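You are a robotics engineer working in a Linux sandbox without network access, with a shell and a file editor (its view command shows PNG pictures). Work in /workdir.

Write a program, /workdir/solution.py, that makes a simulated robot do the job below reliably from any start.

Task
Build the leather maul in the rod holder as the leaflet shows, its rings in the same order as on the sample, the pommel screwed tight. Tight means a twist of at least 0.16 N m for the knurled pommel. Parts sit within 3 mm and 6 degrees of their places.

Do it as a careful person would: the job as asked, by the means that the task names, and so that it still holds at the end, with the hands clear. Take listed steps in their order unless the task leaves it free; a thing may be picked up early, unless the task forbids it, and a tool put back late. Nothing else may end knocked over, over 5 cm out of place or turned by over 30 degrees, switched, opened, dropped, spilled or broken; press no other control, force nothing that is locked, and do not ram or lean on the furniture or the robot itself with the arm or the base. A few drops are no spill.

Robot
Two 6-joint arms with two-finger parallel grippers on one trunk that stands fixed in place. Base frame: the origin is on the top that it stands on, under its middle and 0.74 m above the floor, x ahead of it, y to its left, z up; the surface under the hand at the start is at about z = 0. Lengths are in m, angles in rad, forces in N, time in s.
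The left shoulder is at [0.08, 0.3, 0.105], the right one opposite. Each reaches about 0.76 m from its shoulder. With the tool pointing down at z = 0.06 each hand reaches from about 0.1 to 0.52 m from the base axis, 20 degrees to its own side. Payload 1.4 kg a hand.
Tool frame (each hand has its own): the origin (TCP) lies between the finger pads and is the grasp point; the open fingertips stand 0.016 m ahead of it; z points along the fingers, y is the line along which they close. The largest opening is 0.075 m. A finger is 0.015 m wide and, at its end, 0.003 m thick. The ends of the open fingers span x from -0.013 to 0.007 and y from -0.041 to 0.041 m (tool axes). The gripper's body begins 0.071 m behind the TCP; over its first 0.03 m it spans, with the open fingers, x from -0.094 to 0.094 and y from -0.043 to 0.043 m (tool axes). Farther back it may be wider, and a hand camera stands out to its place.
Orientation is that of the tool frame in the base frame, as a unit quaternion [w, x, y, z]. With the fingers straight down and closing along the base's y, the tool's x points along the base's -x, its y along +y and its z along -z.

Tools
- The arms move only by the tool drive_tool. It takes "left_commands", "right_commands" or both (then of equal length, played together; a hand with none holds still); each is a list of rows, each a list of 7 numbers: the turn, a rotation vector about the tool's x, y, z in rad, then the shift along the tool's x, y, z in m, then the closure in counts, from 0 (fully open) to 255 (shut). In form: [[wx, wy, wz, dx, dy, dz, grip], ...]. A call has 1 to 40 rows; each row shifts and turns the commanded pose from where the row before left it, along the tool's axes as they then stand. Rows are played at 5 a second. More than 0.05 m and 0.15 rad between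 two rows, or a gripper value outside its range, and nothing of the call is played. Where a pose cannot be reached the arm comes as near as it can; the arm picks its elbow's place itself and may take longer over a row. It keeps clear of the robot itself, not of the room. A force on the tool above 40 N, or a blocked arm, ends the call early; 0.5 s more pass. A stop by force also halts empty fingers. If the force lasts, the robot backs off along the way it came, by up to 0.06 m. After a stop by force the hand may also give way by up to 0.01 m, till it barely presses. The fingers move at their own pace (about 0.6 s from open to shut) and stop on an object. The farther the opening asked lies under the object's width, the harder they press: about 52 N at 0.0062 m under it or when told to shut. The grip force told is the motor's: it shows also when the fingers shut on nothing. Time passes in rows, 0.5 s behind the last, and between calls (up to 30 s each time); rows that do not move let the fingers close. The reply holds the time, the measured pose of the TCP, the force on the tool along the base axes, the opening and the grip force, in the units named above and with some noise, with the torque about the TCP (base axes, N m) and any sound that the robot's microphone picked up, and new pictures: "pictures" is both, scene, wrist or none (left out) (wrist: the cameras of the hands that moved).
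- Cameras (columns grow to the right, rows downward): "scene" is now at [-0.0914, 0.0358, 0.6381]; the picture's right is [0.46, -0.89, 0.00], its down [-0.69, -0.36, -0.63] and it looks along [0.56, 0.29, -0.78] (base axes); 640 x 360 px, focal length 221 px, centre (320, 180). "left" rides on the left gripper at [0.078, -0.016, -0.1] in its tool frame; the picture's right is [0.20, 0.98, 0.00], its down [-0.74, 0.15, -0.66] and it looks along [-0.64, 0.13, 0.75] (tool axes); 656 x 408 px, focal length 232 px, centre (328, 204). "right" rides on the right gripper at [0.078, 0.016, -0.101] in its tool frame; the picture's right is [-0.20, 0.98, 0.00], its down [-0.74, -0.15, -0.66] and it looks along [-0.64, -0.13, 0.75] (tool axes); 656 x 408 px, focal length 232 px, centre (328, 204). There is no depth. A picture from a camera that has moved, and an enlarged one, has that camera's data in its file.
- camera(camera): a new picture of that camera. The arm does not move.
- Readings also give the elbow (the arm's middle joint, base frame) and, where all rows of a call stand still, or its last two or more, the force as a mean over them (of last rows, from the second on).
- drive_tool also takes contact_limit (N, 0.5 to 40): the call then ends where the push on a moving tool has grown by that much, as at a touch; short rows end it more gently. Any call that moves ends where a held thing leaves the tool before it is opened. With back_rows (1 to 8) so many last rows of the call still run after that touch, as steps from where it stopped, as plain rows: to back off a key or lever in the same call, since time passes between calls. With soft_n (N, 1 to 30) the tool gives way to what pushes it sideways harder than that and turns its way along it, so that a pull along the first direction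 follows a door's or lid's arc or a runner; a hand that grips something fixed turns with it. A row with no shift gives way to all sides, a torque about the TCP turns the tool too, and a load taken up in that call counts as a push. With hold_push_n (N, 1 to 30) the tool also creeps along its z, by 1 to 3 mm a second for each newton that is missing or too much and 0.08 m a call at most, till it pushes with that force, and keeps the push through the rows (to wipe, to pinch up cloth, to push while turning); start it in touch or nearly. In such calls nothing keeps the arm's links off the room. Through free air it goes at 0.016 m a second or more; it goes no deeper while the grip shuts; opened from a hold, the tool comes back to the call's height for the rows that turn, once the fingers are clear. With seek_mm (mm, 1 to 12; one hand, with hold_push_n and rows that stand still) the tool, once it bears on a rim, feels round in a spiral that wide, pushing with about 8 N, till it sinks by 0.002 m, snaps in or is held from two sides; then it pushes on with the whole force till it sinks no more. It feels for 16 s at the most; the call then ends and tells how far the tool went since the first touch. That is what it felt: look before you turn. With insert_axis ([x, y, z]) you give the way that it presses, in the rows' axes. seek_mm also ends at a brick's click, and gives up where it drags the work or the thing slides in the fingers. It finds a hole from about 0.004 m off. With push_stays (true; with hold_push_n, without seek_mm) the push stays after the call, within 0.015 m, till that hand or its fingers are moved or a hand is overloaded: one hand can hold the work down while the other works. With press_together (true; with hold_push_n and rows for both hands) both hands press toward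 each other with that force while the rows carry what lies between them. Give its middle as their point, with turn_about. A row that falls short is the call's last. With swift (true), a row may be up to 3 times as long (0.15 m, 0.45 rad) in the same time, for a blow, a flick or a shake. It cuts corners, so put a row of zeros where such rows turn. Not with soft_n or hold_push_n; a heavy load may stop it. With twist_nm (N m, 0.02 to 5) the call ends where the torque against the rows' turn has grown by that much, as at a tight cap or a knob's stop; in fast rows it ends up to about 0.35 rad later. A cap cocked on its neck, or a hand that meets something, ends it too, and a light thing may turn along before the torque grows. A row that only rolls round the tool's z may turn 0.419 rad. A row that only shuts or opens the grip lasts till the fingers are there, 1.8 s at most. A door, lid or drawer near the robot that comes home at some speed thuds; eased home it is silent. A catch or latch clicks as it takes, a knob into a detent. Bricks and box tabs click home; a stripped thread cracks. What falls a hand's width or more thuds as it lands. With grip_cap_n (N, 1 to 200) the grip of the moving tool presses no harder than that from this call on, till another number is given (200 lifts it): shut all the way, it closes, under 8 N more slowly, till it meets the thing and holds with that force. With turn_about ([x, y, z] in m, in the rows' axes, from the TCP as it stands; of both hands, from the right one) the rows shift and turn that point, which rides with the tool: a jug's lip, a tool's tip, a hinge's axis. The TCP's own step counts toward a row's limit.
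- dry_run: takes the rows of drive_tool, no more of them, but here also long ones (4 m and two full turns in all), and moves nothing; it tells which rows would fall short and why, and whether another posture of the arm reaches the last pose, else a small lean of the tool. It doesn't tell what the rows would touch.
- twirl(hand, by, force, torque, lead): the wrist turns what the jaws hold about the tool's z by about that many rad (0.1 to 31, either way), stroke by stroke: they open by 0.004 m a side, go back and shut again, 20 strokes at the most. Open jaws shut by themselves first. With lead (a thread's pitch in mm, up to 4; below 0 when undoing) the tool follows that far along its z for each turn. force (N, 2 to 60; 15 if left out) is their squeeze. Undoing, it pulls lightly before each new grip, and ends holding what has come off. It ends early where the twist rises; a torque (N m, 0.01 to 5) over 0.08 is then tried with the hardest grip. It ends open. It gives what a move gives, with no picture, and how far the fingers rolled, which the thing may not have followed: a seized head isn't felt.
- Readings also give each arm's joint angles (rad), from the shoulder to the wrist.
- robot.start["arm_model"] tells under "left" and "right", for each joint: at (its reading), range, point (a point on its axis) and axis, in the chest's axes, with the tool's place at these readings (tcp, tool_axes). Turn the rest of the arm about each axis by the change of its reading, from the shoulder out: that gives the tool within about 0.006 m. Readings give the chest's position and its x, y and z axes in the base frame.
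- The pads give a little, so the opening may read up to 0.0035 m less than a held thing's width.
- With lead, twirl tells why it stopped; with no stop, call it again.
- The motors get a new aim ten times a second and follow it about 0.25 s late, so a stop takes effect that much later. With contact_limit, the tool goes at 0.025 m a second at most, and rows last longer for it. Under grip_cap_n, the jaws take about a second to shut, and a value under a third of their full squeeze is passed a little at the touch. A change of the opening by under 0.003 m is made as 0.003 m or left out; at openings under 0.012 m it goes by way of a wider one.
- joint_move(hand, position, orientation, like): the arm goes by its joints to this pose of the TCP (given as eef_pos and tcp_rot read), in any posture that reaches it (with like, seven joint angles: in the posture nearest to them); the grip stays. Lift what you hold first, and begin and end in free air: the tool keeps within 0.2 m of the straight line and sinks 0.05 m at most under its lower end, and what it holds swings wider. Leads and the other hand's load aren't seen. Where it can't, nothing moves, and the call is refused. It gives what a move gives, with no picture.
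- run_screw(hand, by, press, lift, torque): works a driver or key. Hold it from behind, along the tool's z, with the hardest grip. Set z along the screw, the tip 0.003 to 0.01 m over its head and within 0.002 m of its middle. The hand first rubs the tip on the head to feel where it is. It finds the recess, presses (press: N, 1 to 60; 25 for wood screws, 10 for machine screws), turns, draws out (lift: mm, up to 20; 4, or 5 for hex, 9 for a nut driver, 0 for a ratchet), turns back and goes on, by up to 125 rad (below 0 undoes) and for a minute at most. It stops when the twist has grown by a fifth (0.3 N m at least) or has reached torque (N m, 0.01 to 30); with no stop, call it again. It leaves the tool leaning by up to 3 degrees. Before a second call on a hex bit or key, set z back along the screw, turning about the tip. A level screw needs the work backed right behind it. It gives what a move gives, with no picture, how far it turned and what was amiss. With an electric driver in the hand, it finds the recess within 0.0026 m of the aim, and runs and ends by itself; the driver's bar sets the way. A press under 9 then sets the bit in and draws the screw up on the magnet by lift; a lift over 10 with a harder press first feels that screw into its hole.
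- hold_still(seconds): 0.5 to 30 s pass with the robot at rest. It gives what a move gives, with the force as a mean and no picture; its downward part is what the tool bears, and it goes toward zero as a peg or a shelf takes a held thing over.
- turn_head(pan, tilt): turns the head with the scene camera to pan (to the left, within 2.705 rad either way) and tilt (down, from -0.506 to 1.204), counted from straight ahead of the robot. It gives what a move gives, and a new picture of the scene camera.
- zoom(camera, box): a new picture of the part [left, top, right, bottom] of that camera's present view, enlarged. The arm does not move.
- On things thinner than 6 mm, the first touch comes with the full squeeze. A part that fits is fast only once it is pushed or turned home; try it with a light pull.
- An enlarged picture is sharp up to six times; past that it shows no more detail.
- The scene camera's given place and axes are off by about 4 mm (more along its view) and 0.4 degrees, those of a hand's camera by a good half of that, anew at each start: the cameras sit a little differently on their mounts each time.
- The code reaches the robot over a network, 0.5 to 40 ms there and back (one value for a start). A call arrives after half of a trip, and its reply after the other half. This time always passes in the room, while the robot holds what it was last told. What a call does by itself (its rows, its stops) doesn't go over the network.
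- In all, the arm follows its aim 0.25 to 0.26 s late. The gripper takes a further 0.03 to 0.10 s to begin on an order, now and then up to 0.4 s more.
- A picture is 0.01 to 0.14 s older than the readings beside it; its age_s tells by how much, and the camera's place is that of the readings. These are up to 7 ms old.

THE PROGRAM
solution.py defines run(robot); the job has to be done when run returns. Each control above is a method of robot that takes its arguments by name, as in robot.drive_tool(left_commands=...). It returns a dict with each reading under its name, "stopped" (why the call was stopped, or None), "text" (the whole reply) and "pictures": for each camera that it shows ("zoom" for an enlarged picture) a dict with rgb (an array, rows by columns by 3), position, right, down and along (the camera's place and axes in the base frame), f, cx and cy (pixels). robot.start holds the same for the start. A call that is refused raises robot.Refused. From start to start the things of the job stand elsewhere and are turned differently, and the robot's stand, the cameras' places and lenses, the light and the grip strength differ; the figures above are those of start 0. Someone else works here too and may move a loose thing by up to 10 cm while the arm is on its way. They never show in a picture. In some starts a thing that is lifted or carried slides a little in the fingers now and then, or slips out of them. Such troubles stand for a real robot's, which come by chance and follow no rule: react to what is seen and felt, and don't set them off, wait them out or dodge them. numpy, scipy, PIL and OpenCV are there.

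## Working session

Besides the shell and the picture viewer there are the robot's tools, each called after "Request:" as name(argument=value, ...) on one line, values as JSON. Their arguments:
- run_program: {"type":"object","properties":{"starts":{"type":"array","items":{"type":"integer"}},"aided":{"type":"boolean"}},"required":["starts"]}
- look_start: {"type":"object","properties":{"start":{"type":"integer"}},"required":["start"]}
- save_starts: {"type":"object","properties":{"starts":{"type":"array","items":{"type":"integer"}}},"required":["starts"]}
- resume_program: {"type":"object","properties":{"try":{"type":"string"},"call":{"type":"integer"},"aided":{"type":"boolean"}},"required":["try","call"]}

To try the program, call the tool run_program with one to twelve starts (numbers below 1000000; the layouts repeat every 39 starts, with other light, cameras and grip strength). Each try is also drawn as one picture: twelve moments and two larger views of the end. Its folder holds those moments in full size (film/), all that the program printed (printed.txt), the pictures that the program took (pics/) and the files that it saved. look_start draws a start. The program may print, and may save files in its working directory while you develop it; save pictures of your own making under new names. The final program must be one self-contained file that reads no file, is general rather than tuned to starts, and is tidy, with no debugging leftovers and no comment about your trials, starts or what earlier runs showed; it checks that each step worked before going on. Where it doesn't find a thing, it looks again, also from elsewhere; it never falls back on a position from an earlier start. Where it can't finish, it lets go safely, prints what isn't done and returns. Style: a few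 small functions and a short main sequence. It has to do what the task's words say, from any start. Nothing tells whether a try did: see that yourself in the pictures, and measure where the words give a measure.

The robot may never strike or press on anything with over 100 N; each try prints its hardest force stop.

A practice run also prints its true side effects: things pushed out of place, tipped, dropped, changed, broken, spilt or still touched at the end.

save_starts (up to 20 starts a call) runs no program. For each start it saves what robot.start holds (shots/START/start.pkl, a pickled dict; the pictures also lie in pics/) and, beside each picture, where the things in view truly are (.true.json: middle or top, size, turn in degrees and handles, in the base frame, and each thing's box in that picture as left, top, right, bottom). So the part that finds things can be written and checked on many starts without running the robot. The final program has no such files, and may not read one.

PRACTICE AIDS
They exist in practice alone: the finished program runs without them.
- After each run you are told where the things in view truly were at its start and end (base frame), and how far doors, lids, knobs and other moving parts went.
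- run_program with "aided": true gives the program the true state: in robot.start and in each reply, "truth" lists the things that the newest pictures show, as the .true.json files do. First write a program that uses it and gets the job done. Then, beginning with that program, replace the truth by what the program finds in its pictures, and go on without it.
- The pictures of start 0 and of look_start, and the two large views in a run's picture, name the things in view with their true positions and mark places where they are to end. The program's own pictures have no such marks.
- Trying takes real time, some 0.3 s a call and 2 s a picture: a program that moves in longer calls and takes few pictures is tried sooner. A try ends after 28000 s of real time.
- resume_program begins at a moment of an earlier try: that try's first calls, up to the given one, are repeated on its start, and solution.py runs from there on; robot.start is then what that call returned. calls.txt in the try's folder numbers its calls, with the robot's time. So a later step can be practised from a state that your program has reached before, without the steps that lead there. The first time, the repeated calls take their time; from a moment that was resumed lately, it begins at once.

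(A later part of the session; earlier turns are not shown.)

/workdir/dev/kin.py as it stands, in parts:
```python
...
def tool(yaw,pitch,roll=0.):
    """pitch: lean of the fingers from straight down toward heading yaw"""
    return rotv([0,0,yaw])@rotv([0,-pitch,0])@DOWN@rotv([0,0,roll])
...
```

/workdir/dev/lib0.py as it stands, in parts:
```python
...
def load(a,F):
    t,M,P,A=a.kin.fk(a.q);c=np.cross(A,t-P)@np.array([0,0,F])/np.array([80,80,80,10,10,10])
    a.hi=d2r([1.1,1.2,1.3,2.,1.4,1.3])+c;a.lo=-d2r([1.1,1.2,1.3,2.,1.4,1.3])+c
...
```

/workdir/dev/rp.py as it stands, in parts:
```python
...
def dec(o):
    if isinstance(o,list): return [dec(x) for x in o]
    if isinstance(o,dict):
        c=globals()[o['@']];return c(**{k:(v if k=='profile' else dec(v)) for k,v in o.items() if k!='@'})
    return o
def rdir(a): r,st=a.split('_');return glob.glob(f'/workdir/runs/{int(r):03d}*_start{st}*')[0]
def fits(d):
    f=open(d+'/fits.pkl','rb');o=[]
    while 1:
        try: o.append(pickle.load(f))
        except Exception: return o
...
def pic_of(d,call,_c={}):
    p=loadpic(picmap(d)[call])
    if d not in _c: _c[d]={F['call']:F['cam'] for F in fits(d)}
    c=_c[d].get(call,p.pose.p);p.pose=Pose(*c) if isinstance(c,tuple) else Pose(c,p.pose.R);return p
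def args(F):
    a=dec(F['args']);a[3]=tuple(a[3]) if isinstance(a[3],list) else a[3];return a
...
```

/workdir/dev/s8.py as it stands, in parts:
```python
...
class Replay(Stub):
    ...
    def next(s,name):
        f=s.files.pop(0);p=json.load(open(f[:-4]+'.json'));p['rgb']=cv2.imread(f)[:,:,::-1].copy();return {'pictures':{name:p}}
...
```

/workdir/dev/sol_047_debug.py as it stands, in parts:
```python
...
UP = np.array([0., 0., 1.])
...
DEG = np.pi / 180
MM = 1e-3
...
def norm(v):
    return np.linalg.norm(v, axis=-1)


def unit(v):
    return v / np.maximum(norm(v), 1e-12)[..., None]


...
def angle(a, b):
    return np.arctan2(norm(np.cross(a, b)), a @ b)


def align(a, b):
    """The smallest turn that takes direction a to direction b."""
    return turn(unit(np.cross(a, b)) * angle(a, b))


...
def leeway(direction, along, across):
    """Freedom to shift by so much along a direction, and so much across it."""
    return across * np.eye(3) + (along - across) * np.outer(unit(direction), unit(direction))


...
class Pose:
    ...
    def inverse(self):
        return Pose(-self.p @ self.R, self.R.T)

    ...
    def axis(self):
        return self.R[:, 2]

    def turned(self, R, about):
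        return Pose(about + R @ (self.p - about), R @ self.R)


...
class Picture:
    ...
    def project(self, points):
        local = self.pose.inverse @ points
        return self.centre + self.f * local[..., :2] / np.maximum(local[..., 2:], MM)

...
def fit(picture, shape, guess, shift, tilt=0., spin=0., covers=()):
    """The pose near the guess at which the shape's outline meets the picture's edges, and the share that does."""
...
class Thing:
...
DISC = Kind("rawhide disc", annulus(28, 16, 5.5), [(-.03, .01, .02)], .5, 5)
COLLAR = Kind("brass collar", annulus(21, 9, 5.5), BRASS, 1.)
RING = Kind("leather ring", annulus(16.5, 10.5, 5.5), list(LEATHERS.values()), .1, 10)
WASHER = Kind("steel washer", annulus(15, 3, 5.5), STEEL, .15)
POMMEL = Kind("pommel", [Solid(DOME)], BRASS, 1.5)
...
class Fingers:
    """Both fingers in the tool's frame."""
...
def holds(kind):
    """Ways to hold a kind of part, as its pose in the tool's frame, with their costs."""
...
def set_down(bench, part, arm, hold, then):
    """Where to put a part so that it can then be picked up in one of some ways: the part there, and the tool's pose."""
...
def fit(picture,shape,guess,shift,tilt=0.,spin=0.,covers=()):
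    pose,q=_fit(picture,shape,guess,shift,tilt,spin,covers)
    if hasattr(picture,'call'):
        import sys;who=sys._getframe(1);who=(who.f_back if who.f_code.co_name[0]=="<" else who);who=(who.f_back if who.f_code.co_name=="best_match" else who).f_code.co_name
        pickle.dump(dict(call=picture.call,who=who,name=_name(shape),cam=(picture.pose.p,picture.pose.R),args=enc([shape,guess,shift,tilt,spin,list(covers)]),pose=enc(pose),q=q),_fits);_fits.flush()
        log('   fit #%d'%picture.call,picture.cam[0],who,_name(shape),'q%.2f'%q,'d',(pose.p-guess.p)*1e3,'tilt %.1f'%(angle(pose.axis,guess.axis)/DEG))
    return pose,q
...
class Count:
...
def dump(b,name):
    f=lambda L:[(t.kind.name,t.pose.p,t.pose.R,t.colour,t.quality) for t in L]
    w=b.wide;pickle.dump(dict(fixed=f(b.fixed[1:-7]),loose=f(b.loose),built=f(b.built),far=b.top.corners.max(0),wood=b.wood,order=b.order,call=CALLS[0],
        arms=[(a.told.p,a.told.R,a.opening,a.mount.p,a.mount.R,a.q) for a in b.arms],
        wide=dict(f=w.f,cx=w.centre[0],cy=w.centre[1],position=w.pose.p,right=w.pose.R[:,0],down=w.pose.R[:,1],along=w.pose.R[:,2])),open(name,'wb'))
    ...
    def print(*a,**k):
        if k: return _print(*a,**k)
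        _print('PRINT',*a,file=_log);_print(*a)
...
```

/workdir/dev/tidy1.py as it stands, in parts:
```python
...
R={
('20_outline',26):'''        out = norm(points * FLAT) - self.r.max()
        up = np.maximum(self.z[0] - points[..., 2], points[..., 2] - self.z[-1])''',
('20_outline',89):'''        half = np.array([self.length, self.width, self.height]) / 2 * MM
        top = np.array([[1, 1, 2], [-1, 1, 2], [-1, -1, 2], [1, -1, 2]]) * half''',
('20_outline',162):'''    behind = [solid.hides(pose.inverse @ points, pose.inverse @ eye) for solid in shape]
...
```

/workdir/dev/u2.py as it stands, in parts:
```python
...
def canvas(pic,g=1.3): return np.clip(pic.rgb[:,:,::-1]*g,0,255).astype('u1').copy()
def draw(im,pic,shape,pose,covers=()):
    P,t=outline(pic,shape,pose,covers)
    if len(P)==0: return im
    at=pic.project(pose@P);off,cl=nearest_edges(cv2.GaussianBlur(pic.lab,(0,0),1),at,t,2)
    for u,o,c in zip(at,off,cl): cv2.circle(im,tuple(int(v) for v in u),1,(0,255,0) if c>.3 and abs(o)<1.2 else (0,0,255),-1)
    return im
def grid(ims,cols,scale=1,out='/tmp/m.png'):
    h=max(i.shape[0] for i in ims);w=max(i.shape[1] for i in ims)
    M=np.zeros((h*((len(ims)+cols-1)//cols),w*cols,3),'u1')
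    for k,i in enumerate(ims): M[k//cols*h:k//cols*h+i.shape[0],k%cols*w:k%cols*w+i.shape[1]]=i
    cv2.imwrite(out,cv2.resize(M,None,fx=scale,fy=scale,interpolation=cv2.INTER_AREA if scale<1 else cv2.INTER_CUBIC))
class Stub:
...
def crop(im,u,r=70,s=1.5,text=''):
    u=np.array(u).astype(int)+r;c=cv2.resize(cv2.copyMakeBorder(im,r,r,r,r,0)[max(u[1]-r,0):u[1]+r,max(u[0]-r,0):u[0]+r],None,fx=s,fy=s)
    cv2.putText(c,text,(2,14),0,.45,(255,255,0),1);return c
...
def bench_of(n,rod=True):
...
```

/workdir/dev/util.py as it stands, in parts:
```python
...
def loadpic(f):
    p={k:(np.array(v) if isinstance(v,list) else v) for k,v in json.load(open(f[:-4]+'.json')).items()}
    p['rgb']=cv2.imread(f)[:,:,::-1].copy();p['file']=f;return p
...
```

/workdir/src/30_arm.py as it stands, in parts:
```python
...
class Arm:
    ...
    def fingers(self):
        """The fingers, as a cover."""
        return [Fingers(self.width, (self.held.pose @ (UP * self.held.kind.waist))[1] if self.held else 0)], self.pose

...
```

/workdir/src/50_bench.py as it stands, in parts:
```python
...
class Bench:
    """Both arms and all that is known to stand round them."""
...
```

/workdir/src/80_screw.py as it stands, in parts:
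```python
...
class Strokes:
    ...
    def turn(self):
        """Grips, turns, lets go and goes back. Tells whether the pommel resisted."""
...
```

```bash
cd /workdir/dev; cat > s15.py <<'E'
from rp import *
b=Bench(Stub(1011));arm=b.arms[0];d=rdir('52_1011')
hold=next(holds(RING))[1]
def desc(p): 
    a=p.axis; return f'p {(p.p*1e3).round(1)} lean {np.degrees(np.arctan2(-a[0],-a[2])):.1f} side {np.degrees(np.arcsin(a[1])):.1f}'
print('nominal',desc(hold.pose))
arm.held=Thing(RING,hold.pose);arm.width=.032
ims=[]
for n,slide in [(555,.005),(558,.002),(565,.002),(567,.005),(570,.002)]+[(k,.005) for k in range(574,599)]:
    pic=loadpic(f'{d}/pics/{n}_zoom.png');arm.pose=pic.pose@arm.mount.inverse;pic.pose=pic.pose+arm.pose.R@-arm.mount_error
    shift=leeway(arm.pose.R[:,1],slide/2,slide)
    pose,q=fit(pic,RING.shape,arm.pose@arm.held.pose,shift,(.02,30*slide),covers=[arm.fingers()])
    if q>.4: arm.held.pose=arm.pose.inverse@pose
    print(n,desc(arm.pose.inverse@pose),round(q,2),'tool lean',np.degrees(angle(arm.pose.axis,-UP)).round(1),'ring tilt',np.degrees(angle(pose.axis,UP)).round(1))
    if n in(555,558,565,567,570,574,580,598): ims.append(crop(draw(canvas(pic),pic,RING.shape,pose,[arm.fingers()]),pic.project(pose.p),150,1.25,str(n)))
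grid(ims,4,1,'/tmp/m1011b.png')
E
python s15.py
```

```text
nominal p [ 3.4  0.  17.1] lean 35.0 side 0.0
555 p [ 5.2  0.  20.1] lean 45.7 side 0.2 0.73 tool lean 45.0 ring tilt 1.3
558 p [ 5.6 -0.  19.5] lean 45.6 side 0.3 0.79 tool lean 45.6 ring tilt 1.3
565 p [ 5.6 -0.1 17.6] lean 54.6 side -0.3 0.36 tool lean 45.3 ring tilt 9.4
567 p [11.1 -2.2 10.3] lean 56.2 side -1.8 0.44 tool lean 44.9 ring tilt 11.9
570 p [12.8 -2.4  9.2] lean 59.1 side -3.7 0.56 tool lean 54.8 ring tilt 6.0
574 p [ 6.9  1.1 17.6] lean 61.7 side -3.0 0.59 tool lean 54.1 ring tilt 8.2
575 p [12.6  1.8  8.9] lean 59.0 side -2.7 0.63 tool lean 54.1 ring tilt 5.5
576 p [12.6  1.8  8.9] lean 59.1 side -2.6 0.63 tool lean 54.1 ring tilt 5.6
577 p [ 9.4  0.3 13.8] lean 60.4 side -2.5 0.5 tool lean 54.2 ring tilt 6.8
578 p [12.6  1.7  9. ] lean 59.1 side -2.5 0.63 tool lean 54.2 ring tilt 5.5
579 p [13.6  2.7  7.2] lean 58.9 side -2.9 0.54 tool lean 54.2 ring tilt 5.5
580 p [13.4 -3.5  8.2] lean 58.9 side -3.5 0.54 tool lean 54.2 ring tilt 5.9
581 p [13.8 -3.6  7.7] lean 59.1 side -3.4 0.46 tool lean 54.2 ring tilt 6.0
582 p [ 6.9  1.  17.6] lean 61.6 side -2.8 0.56 tool lean 54.2 ring tilt 7.9
583 p [ 6.1  0.7 18.7] lean 61.5 side -3.2 0.66 tool lean 54.2 ring tilt 8.0
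584 p [ 6.1  0.7 18.7] lean 61.5 side -3.2 0.64 tool lean 54.2 ring tilt 8.0
585 p [ 6.   0.7 18.8] lean 61.5 side -3.2 0.67 tool lean 54.2 ring tilt 8.0
586 p [ 6.1  0.7 18.7] lean 61.5 side -3.2 0.65 tool lean 54.2 ring tilt 8.0
587 p [ 6.1  0.7 18.7] lean 61.5 side -3.2 0.64 tool lean 54.2 ring tilt 8.0
588 p [ 6.1  0.7 18.7] lean 61.5 side -3.2 0.65 tool lean 54.2 ring tilt 8.0
589 p [ 6.1  0.8 18.7] lean 61.5 side -3.2 0.65 tool lean 54.2 ring tilt 8.0
590 p [ 6.2  0.9 18.5] lean 61.5 side -3.1 0.61 tool lean 54.3 ring tilt 7.9
591 p [ 6.1  0.7 18.7] lean 61.5 side -3.2 0.66 tool lean 54.3 ring tilt 7.9
592 p [ 6.1  0.7 18.8] lean 61.5 side -3.2 0.65 tool lean 54.3 ring tilt 7.9
593 p [ 6.2  0.8 18.6] lean 61.5 side -3.1 0.62 tool lean 54.3 ring tilt 7.9
594 p [ 6.3  0.9 18.4] lean 61.6 side -3.0 0.61 tool lean 54.3 ring tilt 7.9
595 p [ 6.1  0.7 18.8] lean 61.5 side -3.2 0.67 tool lean 54.3 ring tilt 7.9
596 p [ 6.1  0.7 18.7] lean 61.5 side -3.2 0.64 tool lean 54.3 ring tilt 7.9
597 p [ 6.1  0.8 18.7] lean 61.5 side -3.1 0.64 tool lean 54.3 ring tilt 7.8
598 p [ 6.2  0.8 18.6] lean 61.4 side -3.1 0.64 tool lean 54.3 ring tilt 7.8
```

View /tmp/m1011b.png

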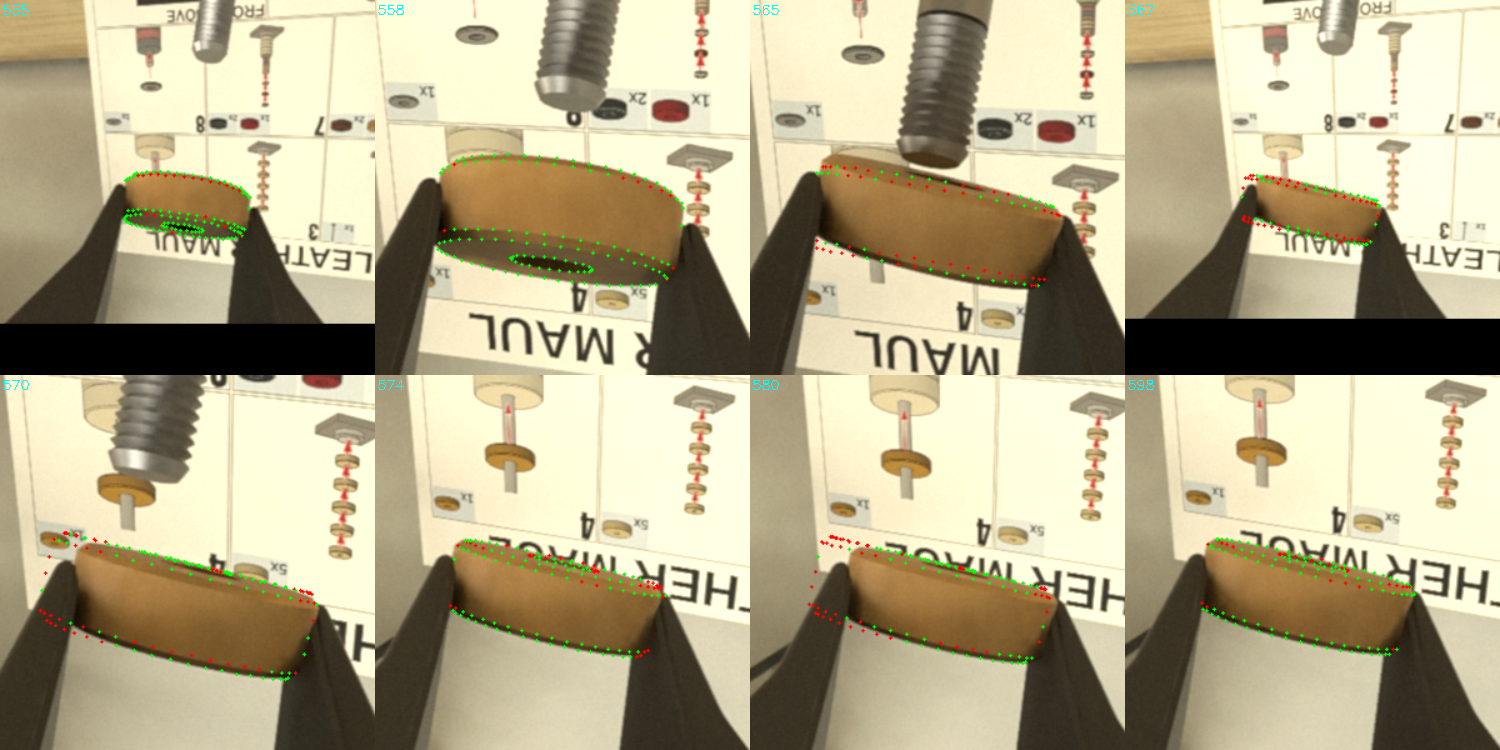

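```bash
cd /workdir/dev; cat s11.py; cat mk.sh final.sh; cat debug*.py 2>/dev/null | head -120; ls; ls ../runs/*/fits.pkl | wc -l; ls ../runs/*/fits.pkl | sed 's/_start.*//' | uniq -c
```

```text
# lowest accepted qualities by who/name in debug runs
import glob,re,collections,numpy as np,sys
Q=collections.defaultdict(list)
for f in sorted(glob.glob('/workdir/runs/04[1567]*/log.txt')):
    n=f.split('start')[1].split('/')[0];L=open(f).read().split('\n');G=collections.defaultdict(list)
    for i,l in enumerate(L):
        m=re.match(r'   fit #(\d+) (\w) (\w+) (\S+) q([\d.]+) d \[([^\]]*)\]',l)
        if not m: continue
        c,cam,who,name,q,d=m.groups();q=float(q)
        if who=='landed': Q['landed',name,L[i+1].split()[-1]].append((q,n,c,round(float(np.linalg.norm(np.array(d.split(),float))),1)))
        else: G[c,who,name].append(q)
    for (c,who,name),qs in G.items(): Q[who,name,''].append((max(qs) if who!='from_side' else min(qs),n,c))
for k in sorted(Q):
    v=sorted(Q[k],reverse=k[2]=='False');print(*k,len(v),'med %.2f'%v[len(v)//2][0],' '.join('%.2f@%s#%s'%x[:3]+(' d%s'%x[3] if len(x)>3 else '') for x in v[:4]))
cd /workdir; cat src/*.py dev/tr.py > solution.py; echo "MOST_SETBACKS=${1:-4}" >> solution.py; python -m py_compile solution.py && python -m pyflakes solution.py 2>/dev/null | grep -v redefinition | head
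cd /workdir; python - <<'P'
import glob,re
s=''.join(open(f).read() for f in sorted(glob.glob('src/*.py')))
s=re.sub(r'\n+(# -{20,})',r'\n\n\n\1',s).rstrip()+'\n'
open('solution.py','w').write(s)
P
python -m py_compile solution.py && wc -l solution.py && md5sum solution.py
all.sh
b1.py
c2.py
cal.py
chk.py
d1.py
d2.py
d3.py
d4.py
d5.py
d6.py
d7.py
d8.py
dbg.py
e1.py
e10.py
e2.py
e3.py
e4.py
e5.py
e6.py
e7.py
e8.py
e9.py
ed.py
emb.py
f1.py
f2.py
f3.py
f4.py
f5.py
f6.py
final.sh
final_v1.py
final_v2.py
g1.py
g2.py
h1.py
k1.py
k2.py
k3.py
k4.py
k5.py
kin.py
lg.sh
lib0.py
main1.py
main2.py
mk.sh
mkviews.py
mont.py
mos.py
p1.py
ph.py
pnp0.py
pnp1.py
probe.py
r1.py
rp.py
s1.py
s10.py
s11.py
s12.py
s13.py
s14.py
s15.py
s16.py
s2.py
s3.py
s4.py
s5.py
s6.py
s7.py
s8.py
s9.py
sol_047_debug.py
src_047
sum.sh
sv.py
sw.py
t1.py
t10.py
t11.py
t12.py
t13.py
t14.py
t2.py
t3.py
t4.py
t9.py
tidy1.py
tr.py
truth.py
u2.py
util.py
v.py
vis.py
w.py
x1.py
x2.py
x3.py
72
      4 ../runs/033
      4 ../runs/034
      4 ../runs/035
      4 ../runs/037
      4 ../runs/038
     12 ../runs/039
      8 ../runs/040
      8 ../runs/041
      8 ../runs/045
      8 ../runs/046
      8 ../runs/047
```

```bash
cd /workdir/dev; cat > s16.py <<'E'
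from rp import *
import time
b=bench_of(36);arm=b.arms[0]
for kind in (RING,DISC,WASHER,POMMEL):
  hold=next(holds(kind))[1]
  for lean in (35,45,50,55,61,70,-45,-55,-65):
    t=time.time()
    h=Thing(kind,hold.pose.turned(turn([0,(lean-35)*DEG,0]),hold.middle))
    a=h.pose.axis
    r=set_down(b,h,arm,h,())
    print(kind.name[-6:],round(np.degrees(np.arctan2(-a[0],-a[2]))),r and r[0].pose.p.round(2),'%.1fs'%(time.time()-t),end=' | ')
  print()
E
python s16.py
```

```text
r ring 35 [0.21 0.63 0.  ] 0.0s | r ring 45 [0.21 0.63 0.  ] 0.0s | r ring 50 [0.21 0.63 0.  ] 0.0s | r ring 55 None 0.6s | r ring 61 None 0.5s | r ring 70 None 0.5s | r ring -45 None 0.4s | r ring -55 None 0.4s | r ring -65 None 0.3s | 
e disc 35 [0.12 0.66 0.  ] 0.0s | e disc 45 [0.12 0.66 0.  ] 0.0s | e disc 50 [0.12 0.66 0.  ] 0.0s | e disc 55 None 0.5s | e disc 61 None 0.5s | e disc 70 None 0.5s | e disc -45 [0.24 0.51 0.01] 0.2s | e disc -55 None 0.4s | e disc -65 None 0.3s | 
washer 35 [0.21 0.63 0.  ] 0.0s | washer 45 [0.21 0.63 0.  ] 0.0s | washer 50 [0.33 0.06 0.01] 0.2s | washer 55 None 0.5s | washer 61 None 0.5s | washer 70 None 0.5s | washer -45 None 0.4s | washer -55 None 0.4s | washer -65 None 0.4s | 
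pommel 35 [0.21 0.63 0.  ] 0.0s | pommel 45 [0.21 0.63 0.  ] 0.0s | pommel 50 [0.21 0.63 0.  ] 0.0s | pommel 55 [0.33 0.06 0.01] 0.2s | pommel 61 None 0.5s | pommel 70 None 0.5s | pommel -45 [0.21 0.63 0.  ] 0.0s | pommel -55 None 0.4s | pommel -65 None 0.4s | 
```

```bash
cd /workdir/dev; cat tr.py | head -90; python - <<'E'
from rp import *
F=fits(rdir('47_269'))
print(F[100].keys()); 
for f in F[100:104]: print({k:(str(v)[:150]) for k,v in f.items()})
E
```

```text
# ================= dev tracing
import time,pickle,base64,traceback,dataclasses
np.set_printoptions(precision=2, suppress=True, linewidth=200)
_log=open('log.txt','w',buffering=1);_fits=open('fits.pkl','wb');CALLS=[0];_N=[0];_t0=time.time();RT=[0.]
def log(*a): print(*a,file=_log)
def enc(o):
    if isinstance(o,(list,tuple)): return [enc(x) for x in o]
    if dataclasses.is_dataclass(o): return {'@':type(o).__name__,**{f.name:enc(getattr(o,f.name)) for f in dataclasses.fields(o)}}
    return o
def _name(shape):
    for k in(*PARTS,HOLDER,SAMPLE):
        if shape[0] is k.shape[0] or k is ROD and shape[0] is k.shape[1]: return k.name.split()[-1]
    return 'tip' if shape[0] is TIP[0] else '?'
_fit=fit;_enlarge=enlarge
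def enlarge(robot,camera,view,pixel,zoom):
    p=_enlarge(robot,camera,view,pixel,zoom);p.call=CALLS[0];p.cam=camera;return p
def fit(picture,shape,guess,shift,tilt=0.,spin=0.,covers=()):
    pose,q=_fit(picture,shape,guess,shift,tilt,spin,covers)
    if hasattr(picture,'call'):
        import sys;who=sys._getframe(1);who=(who.f_back if who.f_code.co_name[0]=="<" else who);who=(who.f_back if who.f_code.co_name=="best_match" else who).f_code.co_name
        pickle.dump(dict(call=picture.call,who=who,name=_name(shape),cam=(picture.pose.p,picture.pose.R),args=enc([shape,guess,shift,tilt,spin,list(covers)]),pose=enc(pose),q=q),_fits);_fits.flush()
        log('   fit #%d'%picture.call,picture.cam[0],who,_name(shape),'q%.2f'%q,'d',(pose.p-guess.p)*1e3,'tilt %.1f'%(angle(pose.axis,guess.axis)/DEG))
    return pose,q
def trace(cls,name,fmt=None):
    f=getattr(cls,name) if cls else globals()[name]
    def g(*a,**k):
        r=f(*a,**k);log(' ',name,'#%d'%CALLS[0],*(fmt(a,r) if fmt else ()));return r
    setattr(cls,name,g) if cls else globals().__setitem__(name,g)
class Count:
    def __init__(s,r): s.r=r;s.start=r.start;s.Refused=r.Refused
    def __getattr__(s,n):
        def f(**k):
            CALLS[0]+=1
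            try: r=getattr(s.r,n)(**k)
            except s.Refused as e: log('  REFUSED #%d'%CALLS[0],n,e);raise
            RT[0]=r.get('time',RT[0])
            N=[l for l in r["text"].split("\n") if l and not l.startswith(("left_","right_","chest","head","time","left joints","right joints",'stops so far','picture','camera','zoom')) and 'joints allow' not in l]
            if N and n not in('zoom','camera','turn_head'): log('  NOTE #%d'%CALLS[0],n,N,*[r[h+'_torque'] for h in('left','right') if 'torque grew' in r['text']])
            return r
        return f
_init=Trouble.__init__
def _tinit(s,*a): _init(s,*a);log('TROUBLE #%d'%CALLS[0],*a)
Trouble.__init__=_tinit
for _c in(TipAim,SocketAim): trace(_c,'look',lambda a,r:('miss',r*1e3,'held',a[0].arm.held.pose.p*1e3));trace(_c,'push',lambda a,r:(r,))
trace(Strokes,'look',lambda a,r:('gap %.2f'%(a[0].gap*1e3),r.p*1e3,(r.p-a[0].arm.pose.p)*1e3));trace(Strokes,'turn',lambda a,r:(r,))
trace(Arm,'nudge',lambda a,r:((a[1]@a[2]-a[0].pose@a[2])*1e3,))
trace(Arm,'glide',lambda a,r:((a[1][-1].p-a[0].pose.p)*1e3,a[0].reply[a[0].hand+'_ft_force'],a[0].reply[a[0].hand+'_torque']))
trace(Arm,'learn',lambda a,r:(a[0].hand,'miss',(a[2].p-a[1].p)*1e3,'%.1f'%(angle(a[1].axis,a[2].axis)/DEG),'->',(a[2].p-r.p)*1e3,(a[0].offsets/DEG).round(1),(a[0].shift[:2]*1e3).round()))
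trace(Arm,'press',lambda a,r:(a[0].pose.p*1e3,))
trace(Arm,'jaws',lambda a,r:(a[0].width,))
trace(None,'landed',lambda a,r:(r,))
trace(Bench,'survey',lambda a,r:(a[0].order,'\n    '+'; '.join('%s %s %.2f'%(leather(t.colour) if t.kind is RING else t.kind.name.split()[-1],(t.pose.p*1e3).round().astype(int),t.quality)+' tilt%d'%(angle(t.pose.axis,UP)/DEG)*int(t.pose.axis[2]<.99) for t in a[0].loose)))
_travel=Bench.travel
def _tr(b,arm,goal):
    c=CALLS[0];_travel(b,arm,goal)
    if CALLS[0]>c: log('  travel #%d'%CALLS[0],arm.hand,arm.pose.p*1e3,(arm.forward(goal).p-arm.pose.p)*1e3)
Bench.travel=_tr
_pick=pick
def pick(b,part,arm,hold,pose):
    log('  PICK',arm.hand,part.pose.p*1e3,'lean %.0f'%(angle(pose.axis,-UP)/DEG),'heading %.0f'%(np.arctan2(pose.axis[1],pose.axis[0])/DEG),hold.pose.p*1e3);return _pick(b,part,arm,hold,pose)
def dump(b,name):
    f=lambda L:[(t.kind.name,t.pose.p,t.pose.R,t.colour,t.quality) for t in L]
    w=b.wide;pickle.dump(dict(fixed=f(b.fixed[1:-7]),loose=f(b.loose),built=f(b.built),far=b.top.corners.max(0),wood=b.wood,order=b.order,call=CALLS[0],
        arms=[(a.told.p,a.told.R,a.opening,a.mount.p,a.mount.R,a.q) for a in b.arms],
        wide=dict(f=w.f,cx=w.centre[0],cy=w.centre[1],position=w.pose.p,right=w.pose.R[:,0],down=w.pose.R[:,1],along=w.pose.R[:,2])),open(name,'wb'))
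_add=add_part
def add_part(b,kind,name):
    log('STEP',len(b.built),kind.name,name,'#%d'%CALLS[0],'sim %.0f real %.0f'%(RT[0],time.time()-_t0));dump(b,'state%02d.pkl'%len(b.built));return _add(b,kind,name)
_tighten=tighten
def tighten(b):
    log('STEP tighten #%d'%CALLS[0],'sim %.0f real %.0f'%(RT[0],time.time()-_t0));dump(b,'state19.pkl');return _tighten(b)
_run=run
def run(robot):
    global print
    import builtins;_print=builtins.print
    def print(*a,**k):
        if k: return _print(*a,**k)
        _print('PRINT',*a,file=_log);_print(*a)
    try: _run(Count(robot))
    except Exception as e: log(traceback.format_exc());print('CRASH',repr(e))
    log('END #%d'%CALLS[0],'sim %.0f real %.0f'%(RT[0],time.time()-_t0))
dict_keys(['call', 'who', 'name', 'cam', 'args', 'pose', 'q'])
{'call': '192', 'who': 'see_held', 'name': 'disc', 'cam': '(array([0.18, 0.22, 0.33]), array([[ 0.1 ,  0.16,  0.98],\n       [ 0.98,  0.13, -0.13],\n       [-0.15,  0.98, -0.14]]))', 'args': "[[{'@': 'Solid', 'profile': [[27, 0], [28, 1], [28, 15], [27, 16]], 'sides': 0, 'bore': 5.5}], {'@': 'Pose', 'p': array([0.31, 0.2 , 0.29]), 'R': arra", 'pose': "{'@': 'Pose', 'p': array([0.31, 0.2 , 0.29]), 'R': array([[ 0.96,  0.26,  0.08],\n       [-0.26,  0.97, -0.  ],\n       [-0.08, -0.02,  1.  ]])}", 'q': '0.7521588758184798'}
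{'call': '192', 'who': 'look', 'name': 'tip', 'cam': '(array([0.18, 0.22, 0.33]), array([[ 0.1 ,  0.16,  0.98],\n       [ 0.98,  0.13, -0.13],\n       [-0.15,  0.98, -0.14]]))', 'args': "[[{'@': 'Solid', 'profile': [[5, -50], [5, -18.4]], 'sides': 0, 'bore': 0.0}, {'@': 'Solid', 'profile': [[4.98, -18.4], [4.98, -1.85], [4, 0]], 'sides", 'pose': "{'@': 'Pose', 'p': array([0.31, 0.2 , 0.25]), 'R': array([[ 1.  , -0.  ,  0.05],\n       [ 0.  ,  1.  ,  0.  ],\n       [-0.05, -0.  ,  1.  ]])}", 'q': '0.7645875367946404'}
{'call': '193', 'who': 'from_side', 'name': 'disc', 'cam': '(array([ 0.26, -0.21,  0.31]), array([[-0.77,  0.09,  0.64],\n       [ 0.62, -0.18,  0.77],\n       [ 0.18,  0.98,  0.08]]))', 'args': "[[{'@': 'Solid', 'profile': [[27, 0], [28, 1], [28, 15], [27, 16]], 'sides': 0, 'bore': 5.5}, {'@': 'Placed', 'solid': {'@': 'Fingers', 'width': 0.051", 'pose': "{'@': 'Pose', 'p': array([0.31, 0.21, 0.29]), 'R': array([[ 0.97,  0.22,  0.06],\n       [-0.22,  0.97, -0.02],\n       [-0.06,  0.  ,  1.  ]])}", 'q': '0.47809411459612006'}
{'call': '193', 'who': 'from_side', 'name': 'disc', 'cam': '(array([ 0.26, -0.21,  0.31]), array([[-0.77,  0.09,  0.64],\n       [ 0.62, -0.18,  0.77],\n       [ 0.18,  0.98,  0.08]]))', 'args': "[[{'@': 'Solid', 'profile': [[27, 0], [28, 1], [28, 15], [27, 16]], 'sides': 0, 'bore': 5.5}, {'@': 'Placed', 'solid': {'@': 'Fingers', 'width': 0.051", 'pose': "{'@': 'Pose', 'p': array([0.31, 0.2 , 0.29]), 'R': array([[ 0.98,  0.2 ,  0.08],\n       [-0.2 ,  0.98, -0.02],\n       [-0.08, -0.  ,  1.  ]])}", 'q': '0.552492400024454'}
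```

```bash
cd /workdir/dev; cat > s17.py <<'E'
from rp import *
import collections
rows=[]
for d in sorted(glob.glob('/workdir/runs/04[01567]_*')):
    if not os.path.exists(d+'/fits.pkl'): continue
    a=os.path.basename(d)[1:].replace('start','')
    for F in fits(d):
        if F['who']!='see_held' or F['name']=='rod': continue
        A=args(F);shape,guess,shift,tilt,spin,covers=A;tool=covers[0][1];pose=dec(F['pose']);h=shape[0].z[-1]/2
        g,p=tool.inverse@guess,tool.inverse@pose
        L=lambda p:np.degrees([np.arctan2(-p.axis[0],-p.axis[2]),np.arcsin(p.axis[1])])
        rows.append((a,F['call'],F['name'],np.abs(shift).max(),F['q'],(p@(UP*h))*1e3,((p@(UP*h))-(g@(UP*h)))*1e3,L(p),L(p)-L(g)))
pickle.dump(rows,open('/tmp/held.pkl','wb'))
print(len(rows))
for name in('disc','collar','ring','washer','pommel'):
    R=[r for r in rows if r[2]==name];y=np.array([r[5][1] for r in R]);s=np.array([r[7][1] for r in R]);q=np.array([r[4] for r in R])
    print(name,len(R),'y',np.percentile(y,[0,1,10,50,90,99,100]),'side',np.percentile(s,[0,1,50,99,100]),'q',np.percentile(q,[0,1,10,50]))
for r in rows:
    if abs(r[8][0])>4.5 or norm(r[6])>5 or r[4]<.45: print(r[0],r[1],r[2],'%.3f q%.2f'%r[3:5],*[v.round(1) for v in r[5:]])
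E
python s17.py
```

```text
3524
disc 961 y [-1.22 -0.68 -0.4   0.05  0.49  0.89  1.47] side [-1.69 -0.86 -0.    1.16  1.54] q [0.61 0.7  0.74 0.78]
collar 197 y [-0.77 -0.57 -0.35  0.08  0.54  0.84  0.92] side [-1.45 -0.83 -0.01  0.46  0.49] q [0.78 0.79 0.83 0.86]
ring 1968 y [-1.66 -0.77 -0.4   0.04  0.49  0.88  1.27] side [-3.77 -1.54 -0.03  1.76  2.69] q [0.67 0.71 0.76 0.8 ]
washer 216 y [-1.16 -0.78 -0.44  0.08  0.55  0.93  0.97] side [-1.92 -1.84  0.01  0.84  0.86] q [0.62 0.69 0.74 0.81]
pommel 182 y [-1.56 -1.12 -0.76  0.46  1.11  1.64  1.75] side [-0.97 -0.88 -0.14  0.66  0.76] q [0.52 0.57 0.6  0.67]
40_157 813 washer 0.005 q0.78 [-9.6  0.2 15.5] [-10.2   0.2   1.7] [39.6 -0.1] [-0.4 -0.1]
40_169 667 ring 0.005 q0.85 [ 4.8  0.1 16.5] [4.8 0.1 3.3] [39.9 -0.2] [-0.1 -0.2]
40_169 816 pommel 0.005 q0.67 [-6.3  0.6 16.5] [-2.7  0.6  6.3] [47.8 -1. ] [ 2.8 -1. ]
40_170 613 ring 0.005 q0.79 [-3.4 -0.4 15.1] [-5.4 -0.4 -0.7] [41.   2.5] [-4.   2.5]
40_172 479 ring 0.002 q0.84 [ 2.5 -0.2 11.7] [ 0.  -0.  -0.7] [45.9  1.4] [5.1 1.2]
41_210 699 washer 0.005 q0.81 [-5.   0.2 13.2] [-5.6  0.2 -0.7] [39.8 -0.2] [-0.2 -0.2]
41_212 541 ring 0.005 q0.81 [ 6.4  0.  13.9] [6.3 0.  0.6] [40.8 -0.2] [ 0.8 -0.2]
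41_217 808 washer 0.005 q0.72 [ 2.4 -1.2 18.2] [ 1.6 -1.2  4.8] [34.6 -0.4] [-0.4 -0.4]
41_221 318 collar 0.002 q0.83 [ 3.3  0.5 14.3] [ 0.6 -0.   0.1] [29.2 -1.5] [-6.7 -1.4]
41_221 527 ring 0.005 q0.80 [ 5.6  0.1 10.9] [ 5.2  0.1 -1.9] [35.8  0.1] [0.8 0.1]
41_226 529 ring 0.005 q0.79 [-4.4  0.5 14.1] [-4.5  0.5  0.8] [35.3 -2.3] [-4.7 -2.3]
45_215 854 pommel 0.005 q0.78 [-3.1  0.2  7.1] [-3.   0.2 -5. ] [33.8  0.1] [-1.2  0.1]
45_216 368 disc 0.002 q0.81 [ 0.4 -0.4 10.5] [ 0.3  0.1 -0.5] [45.7  1.4] [5.5 1.6]
45_216 758 ring 0.002 q0.81 [ 0.9 -0.1 13.4] [-0.6  0.1 -0.1] [39.2 -0.1] [-6.1 -0. ]
45_216 889 washer 0.002 q0.83 [ 0.2 -0.3 11.8] [ 0.1 -0.4 -0.4] [35.   0.2] [-5.  -0.1]
45_216 932 pommel 0.002 q0.56 [-5.3  0.8 10.1] [-0.5  0.4  0.2] [53.2  0. ] [6.5 0. ]
45_218 571 ring 0.002 q0.83 [ 1.9 -0.3 12.3] [-0.7 -0.   0.1] [46.1  0.4] [5.8 0.5]
45_218 635 ring 0.005 q0.81 [ 5.2 -0.6  9.8] [ 5.1 -0.6 -3.5] [41. -1.] [ 1. -1.]
45_219 630 washer 0.005 q0.81 [-4.7  0.5 12.7] [-5.3  0.5 -1.1] [39.9  0.1] [-0.1  0.1]
45_220 667 ring 0.005 q0.90 [ 1.5  0.1 22.6] [2.  0.1 7.1] [-39.9  -0. ] [-1.9 -0. ]
45_220 782 pommel 0.005 q0.74 [-7.4 -0.3 10.1] [-7.2 -0.3 -2. ] [33.5 -0.2] [-1.5 -0.2]
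45_222 676 washer 0.005 q0.81 [-4.9  0.4 13.2] [-5.5  0.4 -0.6] [40.   0.5] [-0.   0.5]
46_195 523 ring 0.005 q0.75 [ 3.9  1.3 10.6] [ 4.   1.3 -3.1] [46.4  0.4] [1.4 0.4]
46_195 731 washer 0.005 q0.79 [-4.2  0.8 12.1] [-4.6  0.8 -2.1] [44.9  0.2] [-0.1  0.2]
46_195 741 washer 0.002 q0.82 [-3.4  0.6 10. ] [ 0.2 -0.3 -1.1] [54.9 -1.2] [10.1 -1.4]
46_200 727 ring 0.005 q0.84 [ 2.1  0.9 22.9] [0.1 0.9 7.1] [46.   0.2] [1.  0.2]
46_224 727 pommel 0.005 q0.93 [-4.8 -0.2 18.6] [-6.6 -0.2  6.2] [-38.    0.3] [-0.   0.3]
46_227 119 disc 0.002 q0.79 [-0.3  0.4 11.2] [ 0.1  0.5 -0.2] [46.9 -1.7] [ 6.6 -1.7]
46_227 402 ring 0.002 q0.76 [ 4.2 -0.  11.1] [ 0.2  0.2 -0.6] [46.9 -0.7] [ 6.5 -0.8]
46_228 697 washer 0.005 q0.82 [-5.1  0.4 13. ] [-5.7  0.4 -0.9] [39.4  0.2] [-0.6  0.2]
46_229 289 collar 0.002 q0.89 [ 4.2  0.2 14.5] [0.5 0.2 0.6] [51.7  0.5] [11.4  0.3]
46_229 533 ring 0.005 q0.83 [ 5.1  0.1 10.8] [ 5.   0.1 -2.5] [41.4  0.6] [1.4 0.6]
47_237 255 collar 0.005 q0.86 [ 3.4  0.1 22. ] [2.8 0.1 8.1] [57.   0.4] [17.   0.4]
47_244 583 ring 0.005 q0.82 [ 5.   0.3 14.3] [5.  0.3 1. ] [40.8 -0.1] [ 0.8 -0.1]
47_270 540 ring 0.002 q0.80 [ 1.6 -0.3 15.4] [-0.3 -0.1  0.4] [58.6 -3.2] [13.3 -3.3]
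47_270 603 ring 0.005 q0.82 [-7.5  0.1 17.5] [-7.4  0.1  3.8] [41.4  1.5] [-3.6  1.5]
```

```bash
cd /workdir/dev; cp -r ../src src_052; cat > s18.py <<'E'
# see_held variants on recorded pictures, from guesses that are off as after a slide
from rp import *
from multiprocessing import Pool
K={'disc':DISC,'collar':COLLAR,'ring':RING,'washer':WASHER,'pommel':POMMEL}
def old(pic,kind,guess,tool,slide,covers):
    return fit(pic,kind.shape,guess,leeway(tool.R[:,1],slide/2,slide),(.02,30*slide),covers=covers)
def new(pic,kind,guess,tool,slide,covers,bar=.68,leans=(-16,0,16),sh=.004,ti=(.035,.1),pen=8):
    jaws=tool.R[:,1]
    fits=[fit(pic,kind.shape,guess,leeway(jaws,.001,slide),(.02,30*slide),covers=covers)]
    for lean in leans if fits[0][1]<bar else ():
        fits.append(fit(pic,kind.shape,guess.turned(turn(jaws*lean*DEG),guess@(UP*kind.height/2)),leeway(jaws,.001,sh),ti,covers=covers))
    return max(fits,key=lambda f:f[1]-pen*norm(f[0].p-guess.p))
V={'old':old,'new':new,'new2':lambda *a:new(*a,leans=(-20,-10,0,10,20),sh=.003,ti=(.035,.07)),'new3':lambda *a:new(*a,leans=(-12,12),pen=5)}
def cases():
    rows=pickle.load(open('/tmp/held.pkl','rb'));rng=np.random.default_rng(1)
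    steep=[r for r in rows if r[7][0]>49];rest=[rows[i] for i in rng.choice(len(rows),120,replace=False)]
    steep=[steep[i] for i in rng.choice(len(steep),min(len(steep),70),replace=False)]
    C=[('steep',r[0],r[1]) for r in steep]+[('any',r[0],r[1]) for r in rest]
    return C+[('1011','52_1011',n) for n in(565,567,570,574,575,576,580,585,590,598)*3]
def one(ic):
    i,(grp,a,call)=ic;d=rdir(a);rng=np.random.default_rng(i)
    if grp=='1011':
        arm=Bench(Stub(1011)).arms[0];pic=loadpic(f'{d}/pics/{call}_zoom.png');tool=pic.pose@arm.mount.inverse;pic.pose=pic.pose+tool.R@-arm.mount_error
        kind=RING;h=next(holds(RING))[1].pose;true=tool@Pose(np.array([6.1,.7,18.7])*MM,turn([3.1*DEG,0,0])@turn([0,26.5*DEG,0])@h.R);covers=[([Fingers(.032,0)],tool)];slide=.002 if call in(565,570) else .005
        true=fit(pic,kind.shape,true,.0005,.02,covers=covers)[0];lean=-16
    else:
        F=[F for F in fits(d) if F['call']==call and F['who']=='see_held'][0];A=args(F);covers=A[5];tool=covers[0][1];true=dec(F['pose']);kind=K[F['name']];pic=pic_of(d,call)
        slide=.005 if np.abs(A[2]).max()>.003 else .002;lean=-rng.uniform(5,18) if grp=='steep' else rng.uniform(-18,18)
    m=true@(UP*kind.height/2);loc=tool.inverse@true;R=align(loc.axis,unit(loc.axis*[1,0,1]))
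    guess=true.turned(tool.R@R@tool.R.T,m).turned(turn(tool.R[:,1]*lean*DEG),m)+tool.R@(rng.normal(size=3)*[.5,.06,.5]*slide)
    out=[]
    for k,f in V.items():
        p,q=f(pic,kind,guess,tool,slide,covers);p0,q0=f(pic,kind,true,tool,slide,covers)
        out.append((norm(p.p-true.p)*1e3,angle(p.axis,true.axis)/DEG,q,norm(p0.p-true.p)*1e3))
    return grp,kind.name,out
if __name__=='__main__':
    C=cases();R=Pool(os.cpu_count()).map(one,list(enumerate(C)))
    for g in('1011','steep','any'):
        for j,k in enumerate(V):
            o=np.array([r[2][j] for r in R if r[0]==g]);bad=(o[:,0]>2.5)|(o[:,1]>4)
            print(g,k,len(o),'wrong accepted',(bad&(o[:,2]>.4)).sum(),'rejected',(o[:,2]<=.4).sum(),'wrong q',np.sort(o[bad,2])[-6:],'unslid wrong',(o[:,3]>1.5).sum())
E
nproc; time python s18.py
```

```text
2multiprocessing.pool.RemoteTraceback: 
"""
Traceback (most recent call last):
  File "/workdir/dev/s18.py", line 27, in one
    F=[F for F in fits(d) if F['call']==call and F['who']=='see_held'][0];A=args(F);covers=A[5];tool=covers[0][1];true=dec(F['pose']);kind=K[F['name']];pic=pic_of(d,call)
                                                                                                                                                            ~~~~~~^^^^^^^^
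  File "/workdir/dev/rp.py", line 19, in pic_of
    p=loadpic(picmap(d)[call])
              ~~~~~~~~~^^^^^^
KeyError: 607
"""

The above exception was the direct cause of the following exception:

Traceback (most recent call last):
  File "/workdir/dev/s18.py", line 37, in <module>
    C=cases();R=Pool(os.cpu_count()).map(one,list(enumerate(C)))
                ~~~~~~~~~~~~~~~~~~~~~~~~^^^^^^^^^^^^^^^^^^^^^^^^
KeyError: 607

real	0m56.933s
user	1m7.497s
sys	0m1.525s
```

```bash
cd /workdir/dev; sed -i "s|rows=pickle.load(open('/tmp/held.pkl','rb'));rng|rows=[r for r in pickle.load(open('/tmp/held.pkl','rb')) if r[1] in picmap(rdir(r[0]))];rng|" s18.py; time python s18.py
```

```text
1011 old 30 wrong accepted 19 rejected 2 wrong q [0.65 0.65 0.65 0.67 0.67 0.67] unslid wrong 9
1011 new 30 wrong accepted 4 rejected 0 wrong q [0.62 0.63 0.63 0.65] unslid wrong 3
1011 new2 30 wrong accepted 7 rejected 0 wrong q [0.62 0.62 0.65 0.65 0.67 0.67] unslid wrong 3
1011 new3 30 wrong accepted 8 rejected 0 wrong q [0.6  0.61 0.65 0.65 0.65 0.67] unslid wrong 3
steep old 24 wrong accepted 3 rejected 1 wrong q [0.33 0.41 0.41 0.47] unslid wrong 0
steep new 24 wrong accepted 0 rejected 0 wrong q [] unslid wrong 0
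steep new2 24 wrong accepted 0 rejected 0 wrong q [] unslid wrong 0
steep new3 24 wrong accepted 0 rejected 0 wrong q [] unslid wrong 0
any old 120 wrong accepted 6 rejected 4 wrong q [0.41 0.41 0.42 0.43 0.44 0.45] unslid wrong 1
any new 120 wrong accepted 0 rejected 0 wrong q [] unslid wrong 0
any new2 120 wrong accepted 0 rejected 0 wrong q [] unslid wrong 0
any new3 120 wrong accepted 0 rejected 0 wrong q [] unslid wrong 0
real	1m37.776s
user	2m53.251s
sys	0m2.902s
```

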